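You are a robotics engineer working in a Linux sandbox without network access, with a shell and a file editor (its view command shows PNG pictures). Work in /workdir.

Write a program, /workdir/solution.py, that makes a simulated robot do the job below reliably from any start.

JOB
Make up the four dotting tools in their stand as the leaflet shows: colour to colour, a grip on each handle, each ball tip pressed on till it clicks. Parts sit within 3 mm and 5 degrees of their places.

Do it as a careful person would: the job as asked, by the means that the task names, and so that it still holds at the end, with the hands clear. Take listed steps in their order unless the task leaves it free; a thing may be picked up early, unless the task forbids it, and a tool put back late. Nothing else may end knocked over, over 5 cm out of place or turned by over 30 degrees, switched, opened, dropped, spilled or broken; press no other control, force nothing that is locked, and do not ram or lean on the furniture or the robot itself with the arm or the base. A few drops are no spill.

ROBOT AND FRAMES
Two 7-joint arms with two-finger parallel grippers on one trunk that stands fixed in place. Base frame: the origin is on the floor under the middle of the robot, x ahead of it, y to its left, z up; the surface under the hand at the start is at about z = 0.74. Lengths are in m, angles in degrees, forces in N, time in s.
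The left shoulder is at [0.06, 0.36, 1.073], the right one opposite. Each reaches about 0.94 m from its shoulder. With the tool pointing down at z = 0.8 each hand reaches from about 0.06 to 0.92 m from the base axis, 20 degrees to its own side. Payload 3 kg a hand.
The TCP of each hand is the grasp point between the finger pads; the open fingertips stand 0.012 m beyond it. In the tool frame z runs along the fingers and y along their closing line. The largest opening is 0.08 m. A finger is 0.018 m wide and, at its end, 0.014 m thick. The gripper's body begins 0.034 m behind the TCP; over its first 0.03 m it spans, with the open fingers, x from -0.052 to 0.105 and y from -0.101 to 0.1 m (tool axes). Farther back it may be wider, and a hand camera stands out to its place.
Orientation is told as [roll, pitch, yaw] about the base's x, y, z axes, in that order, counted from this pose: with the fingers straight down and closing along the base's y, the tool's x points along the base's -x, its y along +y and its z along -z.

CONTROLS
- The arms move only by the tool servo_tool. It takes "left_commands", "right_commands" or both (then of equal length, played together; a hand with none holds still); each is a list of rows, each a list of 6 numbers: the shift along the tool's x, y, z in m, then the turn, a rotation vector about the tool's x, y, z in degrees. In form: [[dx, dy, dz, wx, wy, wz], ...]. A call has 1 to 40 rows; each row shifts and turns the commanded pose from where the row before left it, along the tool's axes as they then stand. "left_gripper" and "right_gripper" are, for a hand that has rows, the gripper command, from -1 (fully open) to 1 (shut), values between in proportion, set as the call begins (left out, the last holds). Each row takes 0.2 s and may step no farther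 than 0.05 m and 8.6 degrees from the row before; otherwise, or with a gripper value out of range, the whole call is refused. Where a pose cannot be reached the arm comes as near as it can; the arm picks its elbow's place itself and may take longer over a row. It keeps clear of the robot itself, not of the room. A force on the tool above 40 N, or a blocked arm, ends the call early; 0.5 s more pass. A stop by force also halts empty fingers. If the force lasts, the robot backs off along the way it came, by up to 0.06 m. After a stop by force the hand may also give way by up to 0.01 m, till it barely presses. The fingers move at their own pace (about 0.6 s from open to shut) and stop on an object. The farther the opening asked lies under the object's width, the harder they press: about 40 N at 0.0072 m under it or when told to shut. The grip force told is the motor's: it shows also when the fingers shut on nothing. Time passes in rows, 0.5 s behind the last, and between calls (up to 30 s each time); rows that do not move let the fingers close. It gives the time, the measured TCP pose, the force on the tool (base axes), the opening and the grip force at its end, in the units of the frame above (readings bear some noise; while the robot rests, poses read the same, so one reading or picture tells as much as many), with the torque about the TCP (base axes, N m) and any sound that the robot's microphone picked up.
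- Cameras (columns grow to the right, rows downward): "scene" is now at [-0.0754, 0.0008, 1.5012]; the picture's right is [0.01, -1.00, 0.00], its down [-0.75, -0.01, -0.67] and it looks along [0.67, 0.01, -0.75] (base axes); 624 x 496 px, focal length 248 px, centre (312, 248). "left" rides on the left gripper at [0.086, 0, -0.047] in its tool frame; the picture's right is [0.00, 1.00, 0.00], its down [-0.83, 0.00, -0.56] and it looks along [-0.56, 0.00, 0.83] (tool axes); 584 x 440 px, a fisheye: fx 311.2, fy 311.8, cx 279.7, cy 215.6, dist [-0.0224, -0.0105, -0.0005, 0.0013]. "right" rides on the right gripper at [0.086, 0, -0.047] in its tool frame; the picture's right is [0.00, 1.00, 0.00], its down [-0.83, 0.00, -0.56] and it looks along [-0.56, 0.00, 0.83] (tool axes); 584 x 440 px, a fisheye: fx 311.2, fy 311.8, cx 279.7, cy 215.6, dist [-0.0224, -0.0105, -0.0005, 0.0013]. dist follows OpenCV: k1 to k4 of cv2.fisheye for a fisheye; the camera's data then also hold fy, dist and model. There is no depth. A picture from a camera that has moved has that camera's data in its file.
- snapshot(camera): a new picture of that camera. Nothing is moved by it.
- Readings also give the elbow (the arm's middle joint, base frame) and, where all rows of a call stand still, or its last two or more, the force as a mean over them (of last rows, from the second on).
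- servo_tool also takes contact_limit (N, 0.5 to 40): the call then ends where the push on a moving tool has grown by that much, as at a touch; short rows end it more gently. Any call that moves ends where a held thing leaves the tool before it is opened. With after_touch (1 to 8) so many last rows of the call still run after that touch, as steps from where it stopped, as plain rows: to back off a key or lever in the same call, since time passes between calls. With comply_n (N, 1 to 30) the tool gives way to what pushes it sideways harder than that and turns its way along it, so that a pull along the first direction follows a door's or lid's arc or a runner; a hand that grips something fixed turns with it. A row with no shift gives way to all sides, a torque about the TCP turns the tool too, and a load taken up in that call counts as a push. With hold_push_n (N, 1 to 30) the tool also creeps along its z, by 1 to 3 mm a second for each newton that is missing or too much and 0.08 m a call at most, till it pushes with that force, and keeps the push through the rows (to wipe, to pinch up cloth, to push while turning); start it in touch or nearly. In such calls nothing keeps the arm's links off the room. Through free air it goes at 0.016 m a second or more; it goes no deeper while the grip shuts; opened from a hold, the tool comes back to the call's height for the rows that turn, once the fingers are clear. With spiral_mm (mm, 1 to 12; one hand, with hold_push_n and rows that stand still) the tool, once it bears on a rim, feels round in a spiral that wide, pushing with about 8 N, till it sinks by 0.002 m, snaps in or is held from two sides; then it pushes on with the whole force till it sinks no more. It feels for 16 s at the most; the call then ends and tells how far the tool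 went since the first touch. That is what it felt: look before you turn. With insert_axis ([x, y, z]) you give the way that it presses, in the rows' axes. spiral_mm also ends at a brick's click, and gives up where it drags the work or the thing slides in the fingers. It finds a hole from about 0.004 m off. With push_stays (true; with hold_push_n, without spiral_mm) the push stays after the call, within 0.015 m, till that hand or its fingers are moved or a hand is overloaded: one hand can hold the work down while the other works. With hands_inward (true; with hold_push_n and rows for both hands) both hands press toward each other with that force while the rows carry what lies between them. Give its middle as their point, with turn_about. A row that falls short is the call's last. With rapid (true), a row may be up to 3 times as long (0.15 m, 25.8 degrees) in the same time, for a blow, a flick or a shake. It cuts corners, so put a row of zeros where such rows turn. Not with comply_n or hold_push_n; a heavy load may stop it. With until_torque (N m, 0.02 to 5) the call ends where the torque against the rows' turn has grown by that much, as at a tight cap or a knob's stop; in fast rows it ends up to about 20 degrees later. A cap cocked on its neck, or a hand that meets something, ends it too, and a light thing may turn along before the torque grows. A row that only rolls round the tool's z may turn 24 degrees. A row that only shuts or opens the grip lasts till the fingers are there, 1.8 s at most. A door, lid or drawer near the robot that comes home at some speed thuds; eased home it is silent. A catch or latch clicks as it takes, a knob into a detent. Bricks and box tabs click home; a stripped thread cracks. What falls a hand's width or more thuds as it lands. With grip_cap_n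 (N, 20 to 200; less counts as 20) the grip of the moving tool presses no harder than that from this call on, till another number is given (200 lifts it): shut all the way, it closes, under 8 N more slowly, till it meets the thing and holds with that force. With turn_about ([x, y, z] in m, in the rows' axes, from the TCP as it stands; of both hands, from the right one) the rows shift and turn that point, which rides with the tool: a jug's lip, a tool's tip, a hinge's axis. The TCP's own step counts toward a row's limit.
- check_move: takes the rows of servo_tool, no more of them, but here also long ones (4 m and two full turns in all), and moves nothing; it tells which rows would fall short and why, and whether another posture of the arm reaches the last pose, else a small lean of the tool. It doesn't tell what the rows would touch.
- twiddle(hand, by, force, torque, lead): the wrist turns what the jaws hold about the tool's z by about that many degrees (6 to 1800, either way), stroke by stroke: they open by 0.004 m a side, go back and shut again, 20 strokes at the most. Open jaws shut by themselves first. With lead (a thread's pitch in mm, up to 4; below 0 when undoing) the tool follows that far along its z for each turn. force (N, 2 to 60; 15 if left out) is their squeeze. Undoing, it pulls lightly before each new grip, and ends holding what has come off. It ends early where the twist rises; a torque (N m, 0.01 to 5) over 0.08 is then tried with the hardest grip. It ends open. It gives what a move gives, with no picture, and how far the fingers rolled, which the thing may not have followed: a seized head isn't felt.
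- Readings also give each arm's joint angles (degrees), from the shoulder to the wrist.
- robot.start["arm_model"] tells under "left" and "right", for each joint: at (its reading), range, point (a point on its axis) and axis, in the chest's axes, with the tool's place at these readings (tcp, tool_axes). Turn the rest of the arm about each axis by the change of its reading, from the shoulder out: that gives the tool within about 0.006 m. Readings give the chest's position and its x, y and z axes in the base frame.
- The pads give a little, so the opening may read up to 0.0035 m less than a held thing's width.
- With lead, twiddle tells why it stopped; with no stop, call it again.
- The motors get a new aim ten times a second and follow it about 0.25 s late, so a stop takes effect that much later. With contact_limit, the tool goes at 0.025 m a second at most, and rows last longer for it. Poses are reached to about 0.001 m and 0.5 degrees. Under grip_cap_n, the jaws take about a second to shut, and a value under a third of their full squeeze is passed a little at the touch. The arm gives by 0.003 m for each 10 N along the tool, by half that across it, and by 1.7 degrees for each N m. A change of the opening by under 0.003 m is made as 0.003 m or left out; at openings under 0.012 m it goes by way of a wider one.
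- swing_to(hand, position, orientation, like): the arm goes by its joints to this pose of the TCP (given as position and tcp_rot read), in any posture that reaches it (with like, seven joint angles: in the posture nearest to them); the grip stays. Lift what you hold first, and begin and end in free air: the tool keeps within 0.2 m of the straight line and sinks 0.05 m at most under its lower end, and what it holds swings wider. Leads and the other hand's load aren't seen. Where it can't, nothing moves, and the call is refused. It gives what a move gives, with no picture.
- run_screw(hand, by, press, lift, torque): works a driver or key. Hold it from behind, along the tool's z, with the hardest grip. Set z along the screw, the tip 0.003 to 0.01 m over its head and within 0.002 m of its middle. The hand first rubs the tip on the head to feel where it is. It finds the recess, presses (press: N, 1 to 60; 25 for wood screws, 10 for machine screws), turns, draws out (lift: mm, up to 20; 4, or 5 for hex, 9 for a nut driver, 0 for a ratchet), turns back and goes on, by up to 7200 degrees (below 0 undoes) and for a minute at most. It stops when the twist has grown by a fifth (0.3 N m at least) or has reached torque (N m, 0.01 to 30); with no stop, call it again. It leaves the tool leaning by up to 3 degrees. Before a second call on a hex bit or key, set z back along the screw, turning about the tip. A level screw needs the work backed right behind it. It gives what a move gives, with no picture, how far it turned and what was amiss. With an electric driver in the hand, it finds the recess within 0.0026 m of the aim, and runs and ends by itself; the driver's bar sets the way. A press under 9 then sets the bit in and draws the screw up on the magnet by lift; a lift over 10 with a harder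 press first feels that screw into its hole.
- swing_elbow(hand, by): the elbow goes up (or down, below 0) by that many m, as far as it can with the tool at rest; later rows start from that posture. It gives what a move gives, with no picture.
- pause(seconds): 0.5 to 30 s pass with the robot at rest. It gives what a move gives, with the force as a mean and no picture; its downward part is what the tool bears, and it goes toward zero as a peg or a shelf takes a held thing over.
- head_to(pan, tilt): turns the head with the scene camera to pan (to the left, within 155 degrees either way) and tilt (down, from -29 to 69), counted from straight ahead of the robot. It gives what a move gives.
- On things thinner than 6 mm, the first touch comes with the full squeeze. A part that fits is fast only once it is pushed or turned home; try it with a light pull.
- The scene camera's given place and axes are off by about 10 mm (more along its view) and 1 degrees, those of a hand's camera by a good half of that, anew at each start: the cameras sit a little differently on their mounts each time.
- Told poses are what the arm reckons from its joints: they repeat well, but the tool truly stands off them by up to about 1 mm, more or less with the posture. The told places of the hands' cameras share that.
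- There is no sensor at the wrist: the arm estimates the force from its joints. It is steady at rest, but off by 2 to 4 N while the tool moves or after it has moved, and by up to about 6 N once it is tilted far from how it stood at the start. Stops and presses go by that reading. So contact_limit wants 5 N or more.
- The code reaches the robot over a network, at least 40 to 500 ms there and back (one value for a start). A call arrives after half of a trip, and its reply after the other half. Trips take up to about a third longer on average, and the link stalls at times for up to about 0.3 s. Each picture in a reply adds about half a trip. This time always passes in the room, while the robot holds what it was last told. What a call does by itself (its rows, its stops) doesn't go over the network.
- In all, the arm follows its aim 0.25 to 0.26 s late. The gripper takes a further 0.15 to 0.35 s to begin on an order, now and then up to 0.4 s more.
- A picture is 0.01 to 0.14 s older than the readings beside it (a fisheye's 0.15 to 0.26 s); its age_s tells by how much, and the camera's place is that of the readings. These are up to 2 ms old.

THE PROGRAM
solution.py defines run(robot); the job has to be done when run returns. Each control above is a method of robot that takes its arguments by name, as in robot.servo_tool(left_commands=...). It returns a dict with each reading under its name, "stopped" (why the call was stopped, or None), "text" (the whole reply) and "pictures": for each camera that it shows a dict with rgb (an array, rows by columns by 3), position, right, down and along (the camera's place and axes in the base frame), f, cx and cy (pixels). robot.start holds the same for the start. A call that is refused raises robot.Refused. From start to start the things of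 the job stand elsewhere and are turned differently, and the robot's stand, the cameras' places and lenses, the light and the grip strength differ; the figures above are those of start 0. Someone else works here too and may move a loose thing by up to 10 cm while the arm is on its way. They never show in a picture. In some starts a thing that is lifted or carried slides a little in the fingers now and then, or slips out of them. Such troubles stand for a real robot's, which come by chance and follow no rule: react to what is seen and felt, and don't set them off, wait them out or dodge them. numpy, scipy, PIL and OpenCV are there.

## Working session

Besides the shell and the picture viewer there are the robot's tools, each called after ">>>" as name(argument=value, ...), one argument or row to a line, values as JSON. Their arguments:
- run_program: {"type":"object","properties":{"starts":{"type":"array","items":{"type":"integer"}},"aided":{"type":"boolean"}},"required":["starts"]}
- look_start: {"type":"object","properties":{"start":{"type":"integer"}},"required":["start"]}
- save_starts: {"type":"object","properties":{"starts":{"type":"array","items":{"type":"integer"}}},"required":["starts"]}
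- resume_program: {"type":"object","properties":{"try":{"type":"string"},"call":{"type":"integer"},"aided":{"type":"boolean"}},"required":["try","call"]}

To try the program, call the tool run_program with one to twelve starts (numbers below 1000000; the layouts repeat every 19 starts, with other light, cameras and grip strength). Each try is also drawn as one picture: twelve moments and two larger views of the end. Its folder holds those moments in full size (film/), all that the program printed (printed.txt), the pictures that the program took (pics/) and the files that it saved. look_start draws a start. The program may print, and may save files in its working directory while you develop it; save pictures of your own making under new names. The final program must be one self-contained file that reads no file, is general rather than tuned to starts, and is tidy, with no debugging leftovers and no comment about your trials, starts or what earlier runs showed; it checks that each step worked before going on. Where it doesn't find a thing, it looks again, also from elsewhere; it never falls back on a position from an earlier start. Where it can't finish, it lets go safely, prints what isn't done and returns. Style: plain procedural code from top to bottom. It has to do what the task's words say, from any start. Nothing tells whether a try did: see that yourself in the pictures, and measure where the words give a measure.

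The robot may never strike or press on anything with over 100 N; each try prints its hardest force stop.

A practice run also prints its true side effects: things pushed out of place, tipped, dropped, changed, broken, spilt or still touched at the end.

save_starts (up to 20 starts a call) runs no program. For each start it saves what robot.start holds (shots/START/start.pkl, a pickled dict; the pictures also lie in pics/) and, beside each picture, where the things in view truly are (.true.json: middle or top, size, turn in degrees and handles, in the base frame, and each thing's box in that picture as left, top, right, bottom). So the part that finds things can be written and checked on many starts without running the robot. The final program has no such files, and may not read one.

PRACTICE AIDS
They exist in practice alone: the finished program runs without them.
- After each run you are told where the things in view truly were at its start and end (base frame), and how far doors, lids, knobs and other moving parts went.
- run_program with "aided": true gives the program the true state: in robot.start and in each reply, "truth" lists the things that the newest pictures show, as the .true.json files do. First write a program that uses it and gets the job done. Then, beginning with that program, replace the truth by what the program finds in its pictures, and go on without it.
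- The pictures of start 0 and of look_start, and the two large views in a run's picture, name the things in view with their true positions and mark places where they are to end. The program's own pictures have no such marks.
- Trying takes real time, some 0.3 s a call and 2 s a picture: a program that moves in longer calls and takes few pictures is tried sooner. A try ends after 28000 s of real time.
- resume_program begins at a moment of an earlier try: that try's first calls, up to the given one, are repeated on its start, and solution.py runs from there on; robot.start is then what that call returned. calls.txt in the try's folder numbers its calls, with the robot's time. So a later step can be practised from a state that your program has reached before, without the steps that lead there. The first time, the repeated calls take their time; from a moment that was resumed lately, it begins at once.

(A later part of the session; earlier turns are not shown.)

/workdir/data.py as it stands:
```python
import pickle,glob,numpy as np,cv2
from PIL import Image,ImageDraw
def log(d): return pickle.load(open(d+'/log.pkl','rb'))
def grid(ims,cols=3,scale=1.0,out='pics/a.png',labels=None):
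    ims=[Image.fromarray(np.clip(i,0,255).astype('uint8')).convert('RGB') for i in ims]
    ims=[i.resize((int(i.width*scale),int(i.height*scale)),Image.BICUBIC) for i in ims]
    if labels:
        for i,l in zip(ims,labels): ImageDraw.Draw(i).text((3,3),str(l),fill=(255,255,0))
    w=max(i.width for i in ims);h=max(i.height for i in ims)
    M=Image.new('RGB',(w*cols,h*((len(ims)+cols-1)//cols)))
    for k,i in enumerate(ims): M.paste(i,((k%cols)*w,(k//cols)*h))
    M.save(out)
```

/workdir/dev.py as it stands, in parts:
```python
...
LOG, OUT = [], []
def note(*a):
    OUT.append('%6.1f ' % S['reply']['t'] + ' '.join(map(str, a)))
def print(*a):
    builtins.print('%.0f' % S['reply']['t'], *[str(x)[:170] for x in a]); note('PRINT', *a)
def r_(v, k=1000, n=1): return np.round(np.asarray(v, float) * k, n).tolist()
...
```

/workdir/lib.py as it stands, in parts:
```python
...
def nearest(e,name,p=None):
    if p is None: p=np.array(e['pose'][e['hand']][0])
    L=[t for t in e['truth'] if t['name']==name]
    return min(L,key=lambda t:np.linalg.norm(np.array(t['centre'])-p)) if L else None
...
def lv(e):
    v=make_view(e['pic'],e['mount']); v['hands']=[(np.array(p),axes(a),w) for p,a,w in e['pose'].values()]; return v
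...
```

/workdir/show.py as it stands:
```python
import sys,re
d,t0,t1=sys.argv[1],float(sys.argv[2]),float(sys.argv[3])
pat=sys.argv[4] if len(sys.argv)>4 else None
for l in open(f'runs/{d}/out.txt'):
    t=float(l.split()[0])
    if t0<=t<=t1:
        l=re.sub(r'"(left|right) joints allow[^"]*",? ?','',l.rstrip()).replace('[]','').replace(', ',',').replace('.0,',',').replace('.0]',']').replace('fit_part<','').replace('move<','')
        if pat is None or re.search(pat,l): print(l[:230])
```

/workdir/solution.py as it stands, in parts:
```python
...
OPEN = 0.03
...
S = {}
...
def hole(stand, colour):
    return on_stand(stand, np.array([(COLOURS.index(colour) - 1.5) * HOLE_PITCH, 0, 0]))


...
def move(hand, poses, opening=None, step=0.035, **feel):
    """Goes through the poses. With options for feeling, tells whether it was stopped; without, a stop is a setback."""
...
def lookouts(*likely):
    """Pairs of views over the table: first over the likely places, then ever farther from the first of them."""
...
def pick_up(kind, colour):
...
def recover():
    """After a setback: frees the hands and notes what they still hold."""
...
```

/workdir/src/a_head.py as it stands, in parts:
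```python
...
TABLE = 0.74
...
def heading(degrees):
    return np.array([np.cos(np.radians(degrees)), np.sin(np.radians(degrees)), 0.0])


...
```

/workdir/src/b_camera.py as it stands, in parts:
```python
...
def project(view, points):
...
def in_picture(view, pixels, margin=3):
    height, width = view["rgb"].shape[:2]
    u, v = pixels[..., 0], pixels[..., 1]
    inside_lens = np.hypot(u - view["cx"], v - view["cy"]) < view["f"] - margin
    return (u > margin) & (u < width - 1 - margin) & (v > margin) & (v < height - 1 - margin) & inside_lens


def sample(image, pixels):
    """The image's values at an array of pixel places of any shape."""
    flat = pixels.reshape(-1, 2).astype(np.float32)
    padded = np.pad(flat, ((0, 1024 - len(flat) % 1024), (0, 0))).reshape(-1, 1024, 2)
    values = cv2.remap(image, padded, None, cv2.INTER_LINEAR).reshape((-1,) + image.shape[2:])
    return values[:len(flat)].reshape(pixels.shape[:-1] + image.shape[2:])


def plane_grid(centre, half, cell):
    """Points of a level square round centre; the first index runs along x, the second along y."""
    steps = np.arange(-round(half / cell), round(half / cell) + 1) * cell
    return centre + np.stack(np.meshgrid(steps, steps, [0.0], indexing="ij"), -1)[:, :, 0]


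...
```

View /workdir/pics/a.png

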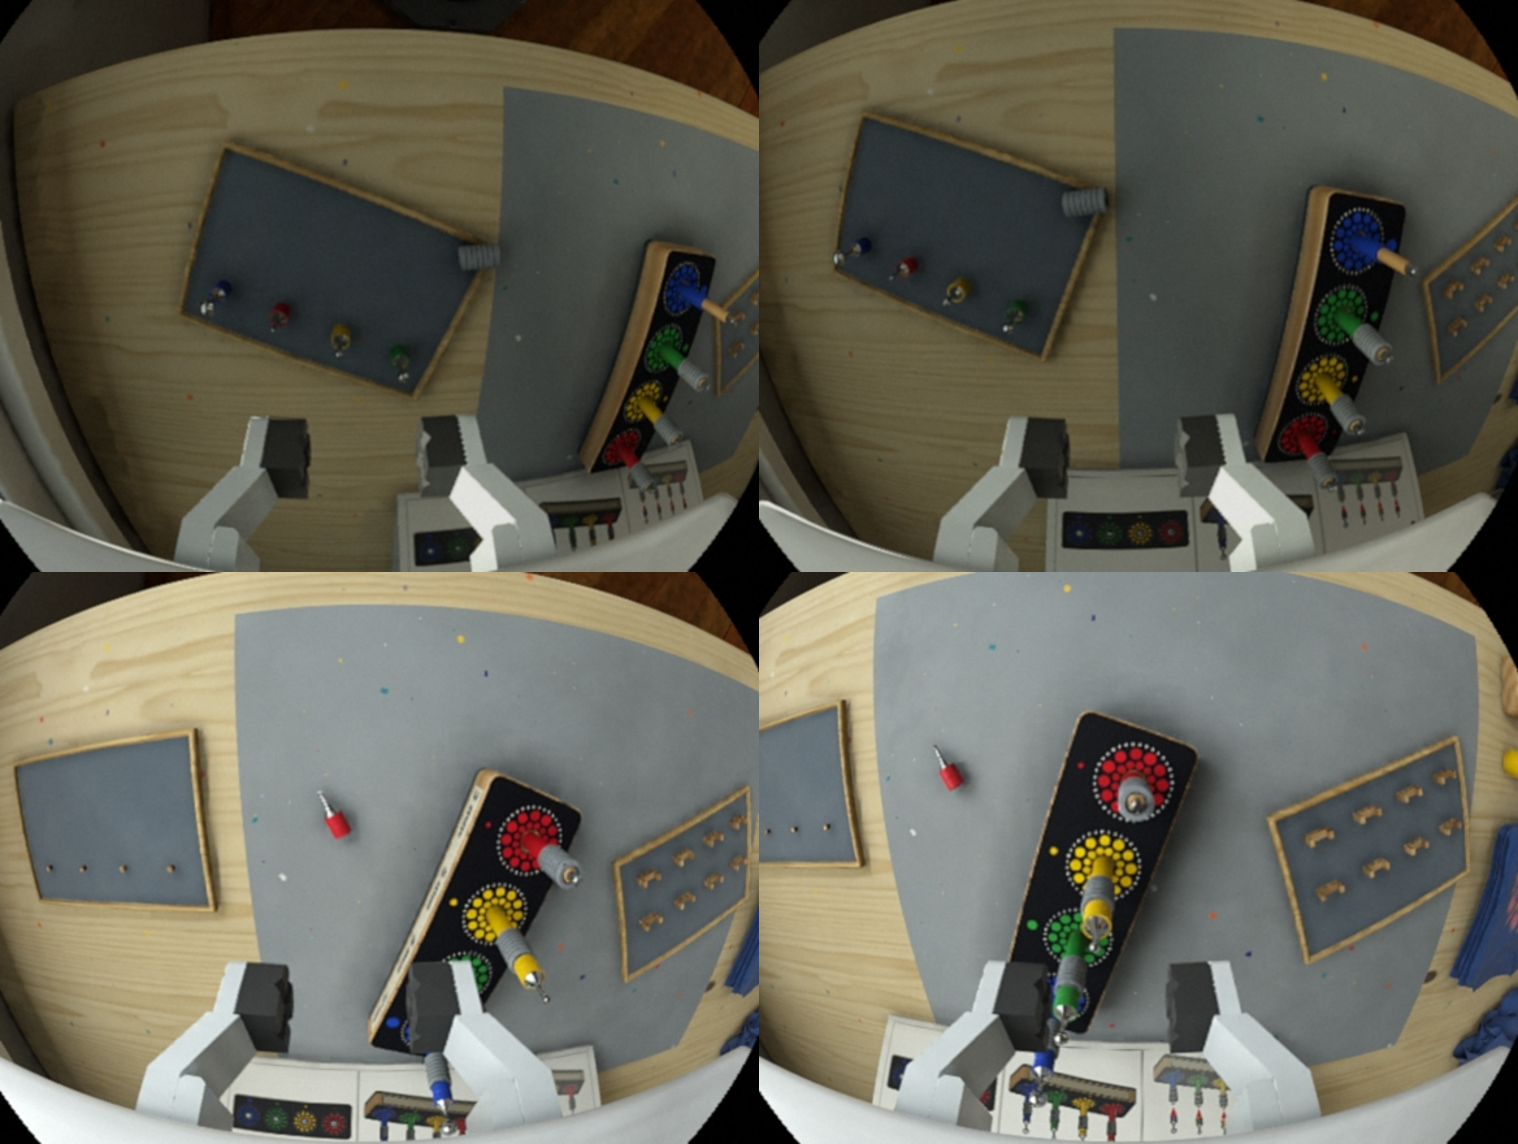

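```bash
cd /workdir; cp -r src src_v2; cat > exp_drop.py <<'E'

# ---- experiment: drop parts and look at them
def fit_on(kind, colour, _f=fit_on):
    if kind == 'handle':
        return _f(kind, colour)
    rng = S.setdefault('rng', np.random.default_rng(int(S['stand'][3] * 1000) % 100000))
    S["near"], S["failed"] = S["tray"][kind], []
    try:
        pick_up(kind, colour)
        hand = S['hold']['hand']
        p, a = S['aim'][hand]
        u = rng.uniform(-0.4, 1.1)
        goal = hole(S['stand'], colour)
        def at(u):
            if u < 0: return np.r_[p[:2], 0.93 + u / 0.4 * (0.93 - p[2])]
            u = min(u, 1); return np.r_[p[:2] + u * (goal[:2] - p[:2]), 0.93]
        q = at(u)
        if u > 0: move(hand, [(at(0), a)])
        move(hand, [(q, a)])
        try: move(hand, [(at(u + 0.1), a)] * 5, OPEN)
        except Setback: pass
        S['hold'] = None
        S['reply'] = S['robot'].pause(seconds=2)
        note('DROPPED', kind, colour, r_(q))
        S['near'] = q
        next(lookouts(q))
        LOG[-1]['drop'] = LOG[-2]['drop'] = (kind, colour, q)
    except (Setback, S['robot'].Refused) as e:
        print(e); recover()
    S['fitted'][colour].append('handle')
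E
cat src/*.py dev.py exp_drop.py > solution.py; python3 -c "import solution"
```

```text
(no output)
```

>>> run_program(
  starts=[0,1,2,4,5,6],
  aided=true,
)

```text
start 0: the program ran to its end; ended at 479 s after 362 calls; force stops 0; side effects: none; picture: runs/014_start0/film.png
truly, at the start (base frame, m): tool stand middle [0.604, 0.046, 0.759], turned -28.0 degrees; red tool handle middle [0.648, 0.373, 0.758], turned 96.0 degrees; grey finger grip middle [0.56, -0.218, 0.76], turned -105.0 degrees; yellow tool handle middle [0.663, 0.224, 0.758], turned 96.0 degrees; grey finger grip middle [0.547, -0.267, 0.76], turned -105.0 degrees; green tool handle middle [0.658, 0.273, 0.758], turned 96.0 degrees; grey finger grip middle [0.534, -0.315, 0.76], turned -105.0 degrees; blue tool handle middle [0.653, 0.323, 0.758], turned 96.0 degrees; grey finger grip middle [0.52, -0.363, 0.76], turned -105.0 degrees; red ball tip middle [0.601, -0.333, 0.763], turned 75.0 degrees; yellow ball tip middle [0.614, -0.285, 0.764], turned 75.0 degrees; green ball tip middle [0.627, -0.237, 0.766], turned 75.0 degrees; blue ball tip middle [0.588, -0.382, 0.768], turned 75.0 degrees; tip tray middle [0.574, -0.3, 0.745], turned -105.0 degrees; handle tray middle [0.66, 0.298, 0.749], turned -84.0 degrees; leaflet middle [0.891, -0.004, 0.873], turned -96.0 degrees
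truly, at the end (base frame, m): tool stand middle [0.604, 0.046, 0.759], turned -28.0 degrees; red tool handle middle [0.526, 0.093, 0.8], turned 23.0 degrees; grey finger grip middle [0.663, -0.103, 0.749], turned -148.0 degrees; yellow tool handle middle [0.579, 0.065, 0.8], turned 21.0 degrees; grey finger grip middle [0.614, -0.019, 0.755], turned -105.0 degrees; green tool handle middle [0.633, 0.037, 0.8], turned 22.0 degrees; grey finger grip middle [0.601, -0.262, 0.76], turned -105.0 degrees; blue tool handle middle [0.686, 0.01, 0.8], turned 22.0 degrees; grey finger grip middle [0.52, -0.364, 0.76], turned -105.0 degrees; red ball tip middle [0.555, -0.255, 0.752], turned 86.0 degrees; yellow ball tip middle [0.593, -0.088, 0.759], turned 75.0 degrees; green ball tip middle [0.599, -0.061, 0.747], turned 107.0 degrees; blue ball tip middle [0.737, 0.113, 0.747], turned 169.0 degrees; yellow fabric paint middle [0.56, 0.5, 0.779], turned -60.0 degrees; tip tray middle [0.573, -0.3, 0.745], turned -105.0 degrees; pink fabric paint middle [0.56, 0.565, 0.779], turned -75.0 degrees
313 the grip is no longer where it was seen
479 Not done: red grip, red tip, yellow grip, yellow tip, green grip, green tip, blue grip, blue tip

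start 1: the program ran to its end; ended at 592 s after 389 calls; force stops 0; side effects: none; picture: runs/014_start1/film.png
truly, at the start (base frame, m): tool stand middle [0.735, 0.035, 0.759], turned -31.0 degrees; red tool handle middle [0.67, 0.369, 0.758], turned 80.0 degrees; grey finger grip middle [0.598, -0.21, 0.76], turned -100.0 degrees; yellow tool handle middle [0.644, 0.221, 0.758], turned 80.0 degrees; grey finger grip middle [0.589, -0.259, 0.76], turned -100.0 degrees; green tool handle middle [0.653, 0.271, 0.758], turned 80.0 degrees; grey finger grip middle [0.581, -0.309, 0.76], turned -100.0 degrees; blue tool handle middle [0.662, 0.32, 0.758], turned 80.0 degrees; grey finger grip middle [0.573, -0.358, 0.76], turned -100.0 degrees; red ball tip middle [0.65, -0.321, 0.763], turned 80.0 degrees; yellow ball tip middle [0.658, -0.271, 0.764], turned 80.0 degrees; green ball tip middle [0.667, -0.222, 0.766], turned 80.0 degrees; blue ball tip middle [0.642, -0.37, 0.768], turned 80.0 degrees; tip tray middle [0.62, -0.29, 0.745], turned -100.0 degrees; handle tray middle [0.662, 0.294, 0.749], turned -100.0 degrees
truly, at the end (base frame, m): tool stand middle [0.735, 0.035, 0.759], turned -31.0 degrees; red tool handle middle [0.661, 0.088, 0.8], turned 18.0 degrees; grey finger grip middle [0.598, -0.21, 0.76], turned -100.0 degrees; yellow tool handle middle [0.713, 0.057, 0.8], turned 15.0 degrees; grey finger grip middle [0.636, -0.06, 0.749], turned -87.0 degrees; green tool handle middle [0.764, 0.025, 0.8], turned -175.0 degrees; grey finger grip middle [0.617, -0.124, 0.755], turned -100.0 degrees; blue tool handle middle [0.815, -0.006, 0.8], turned -175.0 degrees; grey finger grip middle [0.572, -0.358, 0.76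], turned -100.0 degrees; red ball tip middle [0.671, -0.306, 0.752], turned 16.0 degrees; yellow ball tip middle [0.746, -0.052, 0.747], turned 39.0 degrees; green ball tip middle [0.68, -0.195, 0.752], turned -23.0 degrees; blue ball tip middle [0.732, -0.131, 0.747], turned 126.0 degrees; yellow fabric paint middle [0.61, 0.5, 0.779], turned -60.0 degrees; tip tray middle [0.62, -0.289, 0.745], turned -100.0 degrees; pink fabric paint middle [0.61, 0.565, 0.779], turned -75.0 degrees
592 Not done: red grip, red tip, yellow grip, yellow tip, green grip, green tip, blue grip, blue tip

start 2: the program ran to its end; ended at 581 s after 374 calls; force stops 0; side effects: none; picture: runs/014_start2/film.png
truly, at the start (base frame, m): tool stand middle [0.598, -0.055, 0.759], turned -155.0 degrees; red tool handle middle [0.529, 0.303, 0.758], turned 84.0 degrees; grey finger grip middle [0.493, -0.232, 0.76], turned -79.0 degrees; yellow tool handle middle [0.513, 0.154, 0.758], turned 84.0 degrees; grey finger grip middle [0.502, -0.281, 0.76], turned -79.0 degrees; green tool handle middle [0.518, 0.204, 0.758], turned 84.0 degrees; grey finger grip middle [0.512, -0.331, 0.76], turned -79.0 degrees; blue tool handle middle [0.524, 0.254, 0.758], turned 84.0 degrees; grey finger grip middle [0.521, -0.38, 0.76], turned -79.0 degrees; red ball tip middle [0.581, -0.317, 0.763], turned 101.0 degrees; yellow ball tip middle [0.571, -0.268, 0.764], turned 101.0 degrees; green ball tip middle [0.562, -0.219, 0.766], turned 101.0 degrees; blue ball tip middle [0.59, -0.366, 0.768], turned 101.0 degrees; tip tray middle [0.542, -0.299, 0.745], turned -79.0 degrees; handle tray middle [0.525, 0.228, 0.749], turned -96.0 degrees
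truly, at the end (base frame, m): tool stand middle [0.598, -0.055, 0.759], turned -155.0 degrees; red tool handle middle [0.682, -0.023, 0.8], turned 23.0 degrees; grey finger grip middle [0.524, -0.217, 0.754], turned 134.0 degrees; yellow tool handle middle [0.627, -0.047, 0.8], turned 16.0 degrees; grey finger grip middle [0.645, -0.061, 0.793], turned -77.0 degrees; green tool handle middle [0.573, -0.073, 0.8], turned 30.0 degrees; grey finger grip middle [0.555, -0.144, 0.755], turned -148.0 degrees; blue tool handle middle [0.519, -0.098, 0.8], turned 32.0 degrees; grey finger grip middle [0.521, -0.38, 0.76], turned -79.0 degrees; red ball tip middle [0.628, -0.179, 0.747], turned 168.0 degrees; yellow ball tip middle [0.536, -0.11, 0.797], turned 110.0 degrees; green ball tip middle [0.592, -0.169, 0.747], turned -74.0 degrees; blue ball tip middle [0.403, -0.134, 0.747], turned -114.0 degrees; yellow fabric paint middle [0.51, 0.5, 0.779], turned -60.0 degrees; tip tray middle [0.541, -0.3, 0.745], turned -79.0 degrees; pink fabric paint middle [0.51, 0.565, 0.779], turned -75.0 degrees
581 Not done: red grip, red tip, yellow grip, yellow tip, green grip, green tip, blue grip, blue tip

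start 4: the program ran to its end; ended at 640 s after 374 calls; force stops 0; side effects: none; picture: runs/014_start4/film.png
truly, at the start (base frame, m): tool stand middle [0.763, -0.136, 0.759], turned 98.0 degrees; red tool handle middle [0.716, 0.252, 0.758], turned 76.0 degrees; grey finger grip middle [0.554, -0.24, 0.76], turned -98.0 degrees; yellow tool handle middle [0.681, 0.106, 0.758], turned 76.0 degrees; grey finger grip middle [0.547, -0.29, 0.76], turned -98.0 degrees; green tool handle middle [0.693, 0.155, 0.758], turned 76.0 degrees; grey finger grip middle [0.541, -0.339, 0.76], turned -98.0 degrees; blue tool handle middle [0.705, 0.203, 0.758], turned 76.0 degrees; grey finger grip middle [0.534, -0.389, 0.76], turned -98.0 degrees; red ball tip middle [0.61, -0.349, 0.763], turned 82.0 degrees; yellow ball tip middle [0.617, -0.299, 0.764], turned 82.0 degrees; green ball tip middle [0.624, -0.25, 0.766], turned 82.0 degrees; blue ball tip middle [0.603, -0.398, 0.768], turned 82.0 degrees; handle tray middle [0.703, 0.177, 0.749], turned -104.0 degrees; tip tray middle [0.579, -0.319, 0.745], turned -98.0 degrees; leaflet middle [0.945, -0.017, 0.873], turned -90.0 degrees
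truly, at the end (base frame, m): tool stand middle [0.763, -0.136, 0.759], turned 98.0 degrees; red tool handle middle [0.77, -0.226, 0.8], turned 34.0 degrees; grey finger grip middle [0.613, -0.193, 0.749], turned -103.0 degrees; yellow tool handle middle [0.761, -0.167, 0.8], turned 25.0 degrees; grey finger grip middle [0.513, -0.181, 0.749], turned 96.0 degrees; green tool handle middle [0.753, -0.107, 0.8], turned 37.0 degrees; grey finger grip middle [0.702, -0.251, 0.749], turned -134.0 degrees; blue tool handle middle [0.745, -0.048, 0.8], turned 22.0 degrees; grey finger grip middle [0.534, -0.389, 0.76], turned -98.0 degrees; red ball tip middle [0.733, -0.256, 0.759], turned 140.0 degrees; yellow ball tip middle [0.616, -0.299, 0.764], turned 84.0 degrees; green ball tip middle [0.623, -0.249, 0.766], turned 82.0 degrees; blue ball tip middle [0.706, -0.168, 0.747], turned -60.0 degrees; yellow fabric paint middle [0.56, 0.45, 0.779], turned -60.0 degrees; pink fabric paint middle [0.56, 0.515, 0.779], turned -75.0 degrees; tip tray middle [0.579, -0.319, 0.745], turned -98.0 degrees
419 the grip is no longer where it was seen
640 Not done: red grip, red tip, yellow grip, yellow tip, green grip, green tip, blue grip, blue tip

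start 5: the program ran to its end; ended at 605 s after 399 calls; force stops 0; side effects: none; picture: runs/014_start5/film.png
truly, at the start (base frame, m): tool stand middle [0.701, 0.055, 0.759], turned -19.0 degrees; red tool handle middle [0.713, 0.355, 0.758], turned 103.0 degrees; grey finger grip middle [0.595, -0.162, 0.76], turned -79.0 degrees; yellow tool handle middle [0.746, 0.209, 0.758], turned 103.0 degrees; grey finger grip middle [0.605, -0.211, 0.76], turned -79.0 degrees; green tool handle middle [0.735, 0.257, 0.758], turned 103.0 degrees; grey finger grip middle [0.614, -0.26, 0.76], turned -79.0 degrees; blue tool handle middle [0.724, 0.306, 0.758], turned 103.0 degrees; grey finger grip middle [0.624, -0.309, 0.76], turned -79.0 degrees; red ball tip middle [0.683, -0.246, 0.763], turned 101.0 degrees; yellow ball tip middle [0.673, -0.197, 0.764], turned 101.0 degrees; green ball tip middle [0.663, -0.148, 0.766], turned 101.0 degrees; blue ball tip middle [0.693, -0.295, 0.768], turned 101.0 degrees; tip tray middle [0.644, -0.229, 0.745], turned -79.0 degrees; handle tray middle [0.734, 0.282, 0.749], turned -77.0 degrees
truly, at the end (base frame, m): tool stand middle [0.701, 0.054, 0.759], turned -19.0 degrees; red tool handle middle [0.618, 0.088, 0.8], turned 27.0 degrees; grey finger grip middle [0.594, -0.163, 0.76], turned -79.0 degrees; yellow tool handle middle [0.675, 0.07, 0.8], turned 24.0 degrees; grey finger grip middle [0.572, -0.082, 0.749], turned -113.0 degrees; green tool handle middle [0.731, 0.05, 0.8], turned -171.0 degrees; grey finger grip middle [0.655, -0.187, 0.76], turned -79.0 degrees; blue tool handle middle [0.789, 0.031, 0.8], turned -177.0 degrees; grey finger grip middle [0.67, 0.028, 0.793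], turned -78.0 degrees; red ball tip middle [0.654, 0.005, 0.747], turned 154.0 degrees; yellow ball tip middle [0.674, -0.199, 0.764], turned 98.0 degrees; green ball tip middle [0.701, 0.056, 0.785], turned 38.0 degrees; blue ball tip middle [0.647, -0.225, 0.752], turned -144.0 degrees; yellow fabric paint middle [0.61, 0.5, 0.779], turned -60.0 degrees; pink fabric paint middle [0.61, 0.565, 0.779], turned -75.0 degrees; fabric paint caddy middle [0.525, 0.57, 0.753], turned -90.0 degrees
170 green handle: the handle does not go down
458 the right hand did not get there
554 the hand met something beside the tip
605 Not done: red grip, red tip, yellow grip, yellow tip, green grip, green tip, blue grip, blue tip

start 6: the program ran to its end; ended at 506 s after 370 calls; force stops 0; side effects: none; picture: runs/014_start6/film.png
truly, at the start (base frame, m): tool stand middle [0.672, -0.026, 0.759], turned 89.0 degrees; red tool handle middle [0.568, 0.327, 0.758], turned 67.0 degrees; grey finger grip middle [0.53, -0.291, 0.76], turned -98.0 degrees; yellow tool handle middle [0.509, 0.189, 0.758], turned 67.0 degrees; grey finger grip middle [0.522, -0.34, 0.76], turned -98.0 degrees; green tool handle middle [0.529, 0.235, 0.758], turned 67.0 degrees; grey finger grip middle [0.515, -0.39, 0.76], turned -98.0 degrees; blue tool handle middle [0.548, 0.281, 0.758], turned 67.0 degrees; grey finger grip middle [0.508, -0.439, 0.76], turned -98.0 degrees; red ball tip middle [0.584, -0.4, 0.763], turned 82.0 degrees; yellow ball tip middle [0.592, -0.35, 0.764], turned 82.0 degrees; green ball tip middle [0.599, -0.301, 0.766], turned 82.0 degrees; blue ball tip middle [0.577, -0.449, 0.768], turned 82.0 degrees; tip tray middle [0.553, -0.37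, 0.745], turned -98.0 degrees; handle tray middle [0.542, 0.256, 0.749], turned -113.0 degrees
truly, at the end (base frame, m): tool stand middle [0.672, -0.026, 0.759], turned 89.0 degrees; red tool handle middle [0.664, -0.116, 0.8], turned 25.0 degrees; grey finger grip middle [0.606, -0.091, 0.755], turned -99.0 degrees; yellow tool handle middle [0.665, -0.056, 0.8], turned 23.0 degrees; grey finger grip middle [0.575, -0.238, 0.749], turned 177.0 degrees; green tool handle middle [0.667, 0.004, 0.8], turned 24.0 degrees; grey finger grip middle [0.538, -0.067, 0.749], turned 122.0 degrees; blue tool handle middle [0.668, 0.064, 0.8], turned 30.0 degrees; grey finger grip middle [0.563, -0.315, 0.76], turned -98.0 degrees; red ball tip middle [0.604, -0.318, 0.763], turned 82.0 degrees; yellow ball tip middle [0.68, -0.316, 0.747], turned 85.0 degrees; green ball tip middle [0.61, -0.217, 0.747], turned -1.0 degrees; blue ball tip middle [0.661, 0.043, 0.801], turned 81.0 degrees; yellow fabric paint middle [0.51, 0.45, 0.779], turned -60.0 degrees; pink fabric paint middle [0.51, 0.515, 0.779], turned -75.0 degrees; tip tray middle [0.553, -0.37, 0.745], turned -98.0 degrees
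506 Not done: red grip, red tip, yellow grip, yellow tip, green grip, green tip, blue grip, blue tip
```

```bash
cd /workdir; grep -l "left the tool" runs/*/out.txt; for f in $(grep -l "left the tool" runs/*/out.txt); do echo $f; grep -E "close_on|left the tool" $f | grep -B1 "^ *[0-9.]* *servo.*left the tool" | cut -c1-190; done; python3 show.py 014_start5 150 200 | cut -c1-190 | grep -v PIC | head -50
```

```text
runs/012_start3/out.txt
runs/013_start104/out.txt
runs/013_start105/out.txt
runs/013_start99/out.txt
runs/012_start3/out.txt
1022.9   servo l [700.0, 22.4, 756.3] [0.1, 19.8, -102.0] j[38.0, 61.0, -10.0, 70.0, -12.0, 56.0, -62.0] F[0.4, -1.3, -0.7] w13.2 move<set_jaws<close_on<take ["left joints allow a turn about
1024.6   servo l [700.1, 22.9, 806.5] [0.1, 19.8, -102.0] j[39.0, 55.0, -10.0, 73.0, -12.0, 60.0, -63.0] F[1.8, 0.1, 0.0] w0.0 move<shift<take<pick_up ["left joints allow a turn about the to
runs/013_start104/out.txt
 456.6   servo r [630.2, -181.4, 765.8] [-0.2, -0.1, 11.9] j[17.0, 37.0, 1.0, 115.0, -1.0, 28.0, 6.0] F[0.1, 0.1, 1.6] w16.8 move<set_jaws<close_on<take ["right joints allow a turn about the
 458.1   servo r [630.0, -181.4, 815.3] [-0.2, 0.0, 11.9] j[16.0, 31.0, 1.0, 116.0, -1.0, 33.0, 6.0] F[-0.9, 1.1, -2.5] w0.0 move<shift<take<pick_up ["right joints allow a turn about the too
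runs/013_start105/out.txt
 544.4   servo r [630.8, -344.4, 761.0] [0.1, 0.0, -0.1] j[36.0, 42.0, -32.0, 118.0, 42.0, 32.0, -27.0] F[0.4, -0.3, 1.0] w13.0 move<set_jaws<close_on<take ["right joints allow a turn about 
 549.2   servo r [606.2, -36.1, 930.3] [-0.3, 0.4, 29.6] j[64.0, 29.0, -36.0, 106.0, 21.0, 52.0, -12.0] F[-0.3, -0.2, -0.7] w0.0 move<travel<line_up<seat ["right joints allow a turn about th
runs/013_start99/out.txt
 135.8   servo r [619.1, -36.7, 962.6] [45.3, 0.0, 0.3] j[13.0, 20.0, 11.0, 114.0, 61.0, 44.0, -23.0] F[2.5, -0.3, 0.5] w8.8 move<set_jaws<close_on<hand_over ["right joints allow a turn abou
 144.8   servo r [734.3, -103.5, 977.6] [4.0, 0.1, 38.5] j[21.0, 37.0, -1.0, 78.0, 5.0, 66.0, -21.0] F[-1.7, 0.8, 0.3] w0.0 move<travel<line_up<seat ["right joints allow a turn about the too
 151.1   servo r [731.9,50.8,836.2] [0,9.6,167.9] j[15,61,28,65,-38,56,-118] F[-0.8,-0.4,1.7] w8.3 shift<slide_home<seat ["stopped in row 3 (right hand): the force on the tool changed by as 
 151.1 HEIGHT_OVER_SEAT 6.0
 168.3   servo r [733.2,48.2,835.7] [-0.5,9.7,167.7] j[15,61,28,66,-38,54,-118] F[-2.6,0.6,8.3] w8.0 feel_for_hole<slide_home<seat ['the right tool went since the first touch: [0.0011,-0.002
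 168.3 HEIGHT_OVER_SEAT 5.5
 168.3 HEIGHT_OVER_SEAT 5.5
 169.6   servo r [733.6,48.6,835.8] [-0.4,9.7,167.7] j[15,61,28,65,-38,54,-118] F[-0.7,1.9,1.7] w8.3 shift<slide_home<seat ["stopped in row 3 (right hand): the force on the tool changed by a
 169.6 HEIGHT_OVER_SEAT 5.6
 169.6 PRINT green handle: the handle does not go down
 171.7   pause r [732.8,47.9,835.8] [-0.6,9.8,167.7] j[15,61,28,66,-38,54,-118] F[-0.1,2.6,2.1] w8.3 recover<fit_on<fit_on<fit_on
 173.2   servo l [520.4,390.3,1000.5] [0.1,0.1,-0.1] j[-121,20,118,140,-22,52,13] F[-0.8,-1,0.4] w29.5 set_jaws<recover<fit_on 
 174.8   servo r [733.1,46.6,874.8] [-0.1,9.5,167.8] j[14,57,29,66,-36,58,-119] F[-1.6,-0.4,-0.7] w8.3 shift<recover<fit_on 
 180.6   servo r [519.9,-391.1,1002] [-0.2,0.1,0.2] j[-14,-10,10,140,2,49,-6] F[-0.9,-0.6,1.1] w8.3 travel<park<recover 
 186.7   servo r [730.7,49.2,978.5] [-0.1,9.7,-162.3] j[10,49,34,68,-32,62,-152] F[-2.5,-1.2,-1.5] w8.3 travel<line_up<seat 
 186.7 TRUTH held err [0.6,-0.5,5.6] tilt 1
 186.7 CHECK_HOLD handle green base[-15.6,0.4,84.8] axis[10.7,0.1,-56.3] m=0.58 s=1.3 slid 6.6
 186.7 FIT_STAND [703.1,59.1,777.8] 341.28 n=87
 189.0   servo r [730.6,49.1,883.3] [0.2,10.5,-161.7] j[11,55,31,71,-35,52,-150] F[-1,-1.3,0.5] w8.3 line_up<seat<bring 
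 189.0 TRUTH held err [0.1,-0.3,0.6] tilt 0
 189.0 CHECK_HOLD handle green base[-15.3,1,85] axis[10.6,0.1,-56.3] m=0.55 s=1.2 slid 6.8
 189.0 FIT_STAND [703,58.9,777.3] 341.32 n=86
 190.4   servo r [730.3,48.9,867.8] [0.2,10.5,-161.7] j[11,56,31,71,-36,51,-150] F[-0.7,1,1.3] w8.3 settle<line_up<seat 
 191.2   servo r [730.5,50,868] [0.2,10.5,-161.7] j[11,57,31,71,-36,51,-150] F[-0.5,0.8,0.9] w8.3 shift<settle<line_up 
 191.2 HEIGHT_OVER_SEAT 32.3
 194.1   servo r [731.3,51.2,837.3] [0.2,10.5,-161.8] j[12,60,30,70,-37,49,-149] F[-1.6,-0.3,0.2] w8.3 shift<slide_home<seat ["stopped in row 10 (right hand): the force on the tool changed b
 194.1 HEIGHT_OVER_SEAT 1.6
 195.7   servo r [730.4,50,837] [0.2,10.5,-161.8] j[12,59,30,70,-37,49,-149] F[-1.3,0,-0.8] w30.2 set_jaws<let_go<seat 
 197.2   servo r [730.3,50,897.2] [0.2,10.5,-161.7] j[11,54,32,71,-35,53,-150] F[-1.6,-1,0.2] w30.2 let_go<seat<bring 
 197.2 FIT_STAND [703.3,59.2,777.4] 341.34 n=79
 197.2 FIT fit_in_stand<shows_seated<g n1 handle green base[731.8,49.5,749.5] axis[-0,0,57.3] m=0.54 s=0.3 d[0,-0.2,0.1]
 197.2 SHOWS_SEATED True
 197.2 ===== handle yellow
```

```bash
cd /workdir; python3 show.py 014_start5 125 151 'CHECK_HOLD|TRUTH|close_on|settle' | cut -c1-150;  python3 show.py 014_start5 450 460 | cut -c1-250 | tail -5; python3 show.py 014_start5 545 556 | cut -c1-250 | tail -8
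```

```text
 126.5 TRUTH held err [-0.3,-0,0.3] tilt 45
 128.0 TRUTH held err [-0.3,-0,0.4] tilt 45
 129.5 TRUTH held err [-0.3,-0.1,0.4] tilt 45
 131.4   servo r [604.7,-37.5,960.6] [46.2,7.1,7.4] j[-3,24,27,111,48,52,-16] F[0.4,0.1,1.1] w8.5 set_jaws<close_on<hand_over 
 134.0 TRUTH held err [1.3,-0.8,0.3] tilt 46
 134.0 CHECK_HOLD handle green base[-13.4,0.3,78.5] axis[10.1,-0.3,-56.4] m=0.52 s=1.1 slid 0.1
 143.6 TRUTH held err [-0.5,0.1,0.5] tilt 1
 143.6 CHECK_HOLD handle green base[-12.6,1.5,79.5] axis[9.5,-0.3,-56.5] m=0.65 s=1.4 slid 1.0
 145.8 TRUTH held err [0.3,-1.3,-1.2] tilt 1
 145.8 CHECK_HOLD handle green base[-12.9,1.1,79.3] axis[9.7,-0.2,-56.5] m=0.65 s=0.8 slid 0.8
 147.3   servo r [731.5,50.4,861.3] [0.1,9.6,167.9] j[14,59,29,66,-38,57,-118] F[-0.9,-0.5,0.5] w8.5 settle<line_up<seat 
 453.8 TRUTH held err [1.3,-0.2,-1.4] tilt 0
 453.8 CHECK_HOLD tip blue base[-5.9,-1.3,14.7] axis[19.8,-0,-53.8] m=0.64 s=1.5 slid -1.7
 455.5   servo r [692.3,-296,930.8] [-0.1,20,-29.7] j[24,36,-26,88,26,78,19] F[1.4,0.7,-0.8] w13.2 fit_on<run<run 
 458.1   servo r [759.6,-71.3,929.7] [0.2,20,-30.2] j[22,72,-15,24,28,99,47] F[-0.3,0.7,-0.1] w13.2 fit_on<run<run ['right hand out of reach,approached as far as the arm can: row 7 (row 7: the arm is stretched; short by 0.004 m an
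 458.1 PRINT the right hand did not get there
 549.7 PIC 132 left take<pick_up<fit_on<run
 549.7 FIT fit_loose<take<pick_up n2 tip yellow base[535.3,617.8,747.4] axis[0,0,57.3] m=0.26 s=0.4 d[0,-0,1.2]
 549.7 FIT fit_still<take<pick_up n1 tip yellow base[535.4,617.7,747.4] axis[-0,-0,57.3] m=0.25 s=0.1 d[0,-0,0]
 550.8   servo l [535.8,618.3,802.4] [-0.2,-0.2,30] j[-152,-45,125,124,59,43,-37] F[-1.3,0.7,0.9] w29.7 settle<take<pick_up 
 551.6   servo l [534.9,617.3,802] [-0.2,-0.2,29.9] j[-151,-45,125,124,59,43,-37] F[-0.7,1.4,0.1] w29.7 shift<settle<take 
 552.4   servo l [535.6,617.8,802.3] [-0.2,-0.2,29.9] j[-152,-45,125,124,59,43,-37] F[-1.1,1,0.6] w29.7 shift<settle<take 
 554.4   servo l [535.3,617.7,777.7] [-0.1,-0.1,29.9] j[-151,-51,126,122,65,44,-40] F[-1.2,0,1.8] w29.7 shift<take<pick_up ["stopped in row 7 (left hand): the force on the tool changed by as much as was asked; the commanded pose n
 554.4 PRINT the hand met something beside the tip
```

```bash
cd /workdir; cat > t20.py <<'E'
from lib import *
ims=[];lab=[]
for d in sorted(glob.glob('runs/014_*')):
    L=log(d)
    for i,e in enumerate(L):
        if 'drop' in e and 'drop' in L[i+1 if i+1<len(L) else i] and i+1<len(L):
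            k,c,q=e['drop']
            if k!='grip': continue
            t=nearest(e,'grey finger grip',q)
            print(d,i,k,np.round(q,3),t['centre'],t['tilt'],t['yaw'])
            if t['tilt']>30 and t['tilt']<150:
                for f in (e,L[i+1]):
                    v=lv(f);u=project(v,np.array(t['centre'])).astype(int)
                    im=np.pad(f['pic']['rgb'],((50,50),(50,50),(0,0)))[u[1]+10:u[1]+90,u[0]+10:u[0]+90]
                    ims.append(im);lab.append(d[-2:]+' %d'%i)
grid(ims,6,3,labels=lab)
E
python3 t20.py
```

```text
runs/014_start0 73 grip [ 0.55 -0.27  0.83] [0.548, -0.265, 0.76] 0 -105.0
runs/014_start0 81 grip [ 0.6  -0.07  0.93] [0.614, -0.019, 0.755] 0 -105.0
runs/014_start0 93 grip [ 0.56 -0.2   0.93] [0.601, -0.261, 0.76] 0 -104.0
runs/014_start1 73 grip [ 0.59 -0.26  0.91] [0.593, -0.256, 0.76] 0 -99.0
runs/014_start1 81 grip [ 0.59 -0.26  0.92] [0.608, -0.23, 0.76] 0 -99.0
runs/014_start1 89 grip [ 0.66 -0.1   0.93] [0.636, -0.06, 0.749] 90 -87.0
runs/014_start1 97 grip [ 0.61 -0.15  0.93] [0.617, -0.124, 0.755] 0 -100.0
runs/014_start2 73 grip [ 0.63 -0.09  0.93] [0.645, -0.061, 0.793] 0 -77.0
runs/014_start2 81 grip [ 0.51 -0.33  0.84] [0.512, -0.331, 0.76] 0 -79.0
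runs/014_start2 89 grip [ 0.55 -0.17  0.93] [0.557, -0.137, 0.755] 0 -78.0
runs/014_start2 97 grip [ 0.51 -0.17  0.93] [0.524, -0.217, 0.754] 90 134.0
runs/014_start4 73 grip [ 0.63 -0.16  0.93] [0.648, -0.143, 0.749] 90 -123.0
runs/014_start4 81 grip [ 0.73 -0.13  0.93] [0.613, -0.193, 0.749] 90 -103.0
runs/014_start4 93 grip [ 0.68 -0.26  0.93] [0.707, -0.252, 0.749] 90 -126.0
runs/014_start5 75 grip [ 0.63 -0.23  0.93] [0.605, -0.211, 0.76] 0 -79.0
runs/014_start5 83 grip [ 0.62 -0.31  0.86] [0.625, -0.311, 0.76] 0 -78.0
runs/014_start5 91 grip [0.67 0.02 0.93] [0.67, 0.028, 0.793] 0 -78.0
runs/014_start5 99 grip [ 0.61 -0.15  0.93] [0.595, -0.162, 0.76] 0 -79.0
runs/014_start6 73 grip [ 0.59 -0.12  0.93] [0.606, -0.091, 0.755] 0 -99.0
runs/014_start6 81 grip [ 0.56 -0.25  0.93] [0.575, -0.238, 0.749] 90 177.0
runs/014_start6 89 grip [ 0.61 -0.17  0.93] [0.606, -0.091, 0.755] 0 -99.0
runs/014_start6 97 grip [ 0.56 -0.34  0.93] [0.563, -0.315, 0.76] 0 -98.0
```

View /workdir/pics/a.png

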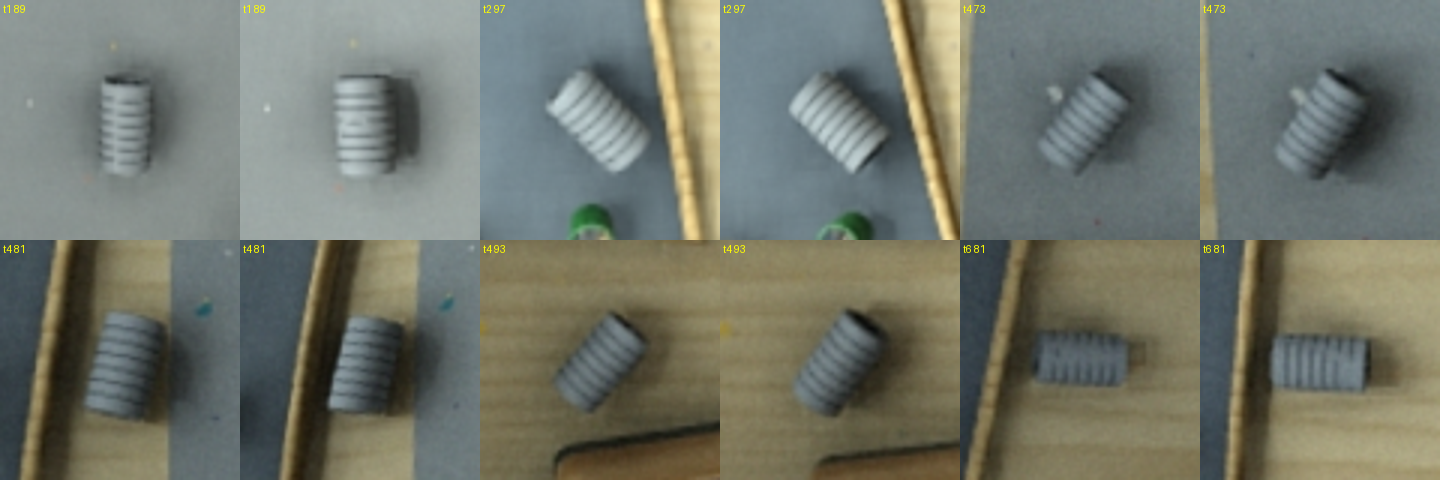

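```bash
cd /workdir; cat > t21.py <<'E'
from lib import *
def ribs(view, around, half, pitch=0.0041, clip=0.03):
    grid = plane_grid(np.r_[around[:2], TABLE + 0.018], half, 0.001)
    pixels = project(view, grid)
    tone = np.log(sample(view["rgb"], pixels).mean(2) + 8)
    fine = np.clip((tone - cv2.GaussianBlur(tone, (0, 0), 1.5)) / clip, -1, 1) * in_picture(view, pixels)
    waves = []
    for yaw in range(0, 180, 12):
        phase = (2 * np.pi / pitch * (grid @ heading(yaw))).astype(np.float32)
        waves.append(np.hypot(*(cv2.GaussianBlur(fine * wave(phase), (0, 0), 5) for wave in (np.cos, np.sin))))
    return grid, np.max(waves, 0), np.argmax(waves, 0) * 12
cases=[]
for d in sorted(glob.glob('runs/014_*')):
    L=log(d)
    for i,e in enumerate(L):
        if 'lookouts' in e['tag'] and e['hand']=='right':
            T=[t for t in e['truth'] if t['name']=='grey finger grip' and 30<t['tilt']<150]
            if T and (i%5==0): cases.append((d,i,e,T))
print(len(cases))
for d,i,e,T in cases[:40]:
    v=lv(e);p=np.array(e['pose']['right'][0]);t0=time.time()
    row=[]
    for pitch in (0.0038,0.0041,0.0044):
        g,s,y=ribs(v,p,0.24,pitch)
        tr=[];m=np.ones(s.shape,bool)
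        for t in T:
            near=np.linalg.norm(g[...,:2]-t['centre'][:2],axis=-1)<0.015
            if near.any(): tr.append(round(float(s[near].max()),2))
            m&=np.linalg.norm(g[...,:2]-t['centre'][:2],axis=-1)>0.03
        pk=np.argwhere((s==cv2.dilate(s,np.ones((21,21))))&m);pk=sorted(pk,key=lambda p:-s[tuple(p)])[:3]
        row.append((tr,[round(float(s[tuple(q)]),2) for q in pk]))
    print(d[-2:],i,[round(float(np.linalg.norm(t['centre']-v['position'])),2) for t in T],row,round(time.time()-t0,1))
E
python3 t21.py
```

```text
28
t0 95 [0.42] [([0.27], [0.21, 0.2, 0.19]), ([0.29], [0.21, 0.21, 0.19]), ([0.3], [0.22, 0.22, 0.22])] 0.3
t0 110 [0.3] [([0.33], [0.18, 0.18, 0.17]), ([0.37], [0.22, 0.2, 0.2]), ([0.31], [0.25, 0.25, 0.24])] 0.3
t0 120 [0.35] [([0.39], [0.18, 0.18, 0.17]), ([0.41], [0.21, 0.2, 0.19]), ([0.35], [0.24, 0.23, 0.23])] 0.3
t0 125 [0.4] [([0.26], [0.16, 0.15, 0.15]), ([0.26], [0.18, 0.18, 0.18]), ([0.26], [0.23, 0.22, 0.2])] 0.3
t1 90 [0.29] [([0.38], [0.21, 0.19, 0.18]), ([0.39], [0.23, 0.22, 0.21]), ([0.32], [0.25, 0.24, 0.24])] 0.3
t1 100 [0.33] [([0.39], [0.19, 0.18, 0.16]), ([0.42], [0.22, 0.2, 0.2]), ([0.4], [0.26, 0.24, 0.24])] 0.3
t1 105 [0.32] [([0.45], [0.21, 0.19, 0.19]), ([0.49], [0.23, 0.22, 0.22]), ([0.41], [0.27, 0.26, 0.25])] 0.3
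t1 115 [0.4] [([], [0.16, 0.15, 0.14]), ([], [0.19, 0.19, 0.19]), ([], [0.23, 0.23, 0.21])] 0.3
t1 120 [0.4] [([0.28], [0.26, 0.25, 0.22]), ([0.26], [0.29, 0.28, 0.26]), ([0.23], [0.32, 0.26, 0.25])] 0.3
t1 125 [0.29] [([0.37], [0.17, 0.16, 0.16]), ([0.41], [0.21, 0.19, 0.19]), ([0.35], [0.25, 0.23, 0.22])] 0.3
t2 100 [0.28] [([0.41], [0.28, 0.23, 0.17]), ([0.47], [0.33, 0.27, 0.23]), ([0.4], [0.36, 0.31, 0.28])] 0.3
t2 105 [0.29] [([0.37], [0.21, 0.2, 0.2]), ([0.42], [0.25, 0.24, 0.24]), ([0.36], [0.3, 0.29, 0.28])] 0.3
t2 115 [0.31] [([0.27], [0.24, 0.18, 0.16]), ([0.3], [0.28, 0.22, 0.2]), ([0.27], [0.3, 0.28, 0.23])] 0.3
t2 130 [0.31] [([0.43], [0.19, 0.16, 0.15]), ([0.45], [0.22, 0.21, 0.21]), ([0.38], [0.26, 0.25, 0.24])] 0.3
t4 75 [0.34] [([0.45], [0.2, 0.19, 0.19]), ([0.45], [0.24, 0.22, 0.22]), ([0.38], [0.29, 0.28, 0.25])] 0.3
t4 95 [0.31, 0.32, 0.3] [([0.46, 0.44, 0.42], [0.21, 0.17, 0.17]), ([0.47, 0.45, 0.44], [0.26, 0.24, 0.2]), ([0.39, 0.36, 0.39], [0.29, 0.29, 0.29])] 0.4
t4 105 [0.35, 0.38, 0.31] [([0.39, 0.34, 0.42], [0.19, 0.18, 0.17]), ([0.39, 0.34, 0.44], [0.24, 0.22, 0.22]), ([0.33, 0.3, 0.36], [0.28, 0.25, 0.24])] 0.4
t4 115 [0.34, 0.38, 0.31] [([0.43, 0.36, 0.44], [0.18, 0.18, 0.17]), ([0.42, 0.36, 0.47], [0.24, 0.23, 0.23]), ([0.35, 0.3, 0.4], [0.29, 0.26, 0.25])] 0.4
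t4 125 [0.34, 0.38, 0.31] [([0.39, 0.36, 0.4], [0.19, 0.17, 0.16]), ([0.37, 0.35, 0.44], [0.22, 0.22, 0.21]), ([0.31, 0.29, 0.39], [0.26, 0.24, 0.24])] 0.4
t5 100 [0.29] [([0.42], [0.18, 0.16, 0.15]), ([0.45], [0.21, 0.19, 0.18]), ([0.38], [0.25, 0.23, 0.2])] 0.3
t5 115 [0.39] [([0.11], [0.17, 0.17, 0.17]), ([0.13], [0.22, 0.19, 0.19]), ([0.16], [0.26, 0.22, 0.22])] 0.3
t5 120 [0.37] [([0.18], [0.19, 0.17, 0.13]), ([0.18], [0.22, 0.18, 0.15]), ([0.14], [0.26, 0.2, 0.19])] 0.3
t5 140 [0.29] [([0.44], [0.19, 0.16, 0.16]), ([0.46], [0.21, 0.2, 0.19]), ([0.39], [0.27, 0.25, 0.25])] 0.3
t6 90 [0.31, 0.29] [([0.3, 0.44], [0.21, 0.21, 0.21]), ([0.32, 0.46], [0.28, 0.25, 0.23]), ([0.27, 0.39], [0.32, 0.28, 0.26])] 0.4
t6 100 [0.29, 0.33] [([0.39, 0.42], [0.2, 0.19, 0.18]), ([0.42, 0.42], [0.24, 0.24, 0.24]), ([0.37, 0.34], [0.29, 0.28, 0.26])] 0.4
t6 105 [0.34, 0.29] [([0.25, 0.44], [0.21, 0.17, 0.15]), ([0.26, 0.47], [0.24, 0.2, 0.2]), ([0.21, 0.39], [0.26, 0.24, 0.24])] 0.3
t6 115 [0.31, 0.4] [([0.35], [0.16, 0.16, 0.15]), ([0.34], [0.23, 0.22, 0.2]), ([0.28], [0.28, 0.27, 0.25])] 0.3
t6 130 [0.29, 0.36] [([0.32, 0.41], [0.2, 0.18, 0.16]), ([0.36, 0.4], [0.26, 0.23, 0.21]), ([0.31, 0.32], [0.28, 0.26, 0.26])] 0.3
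```

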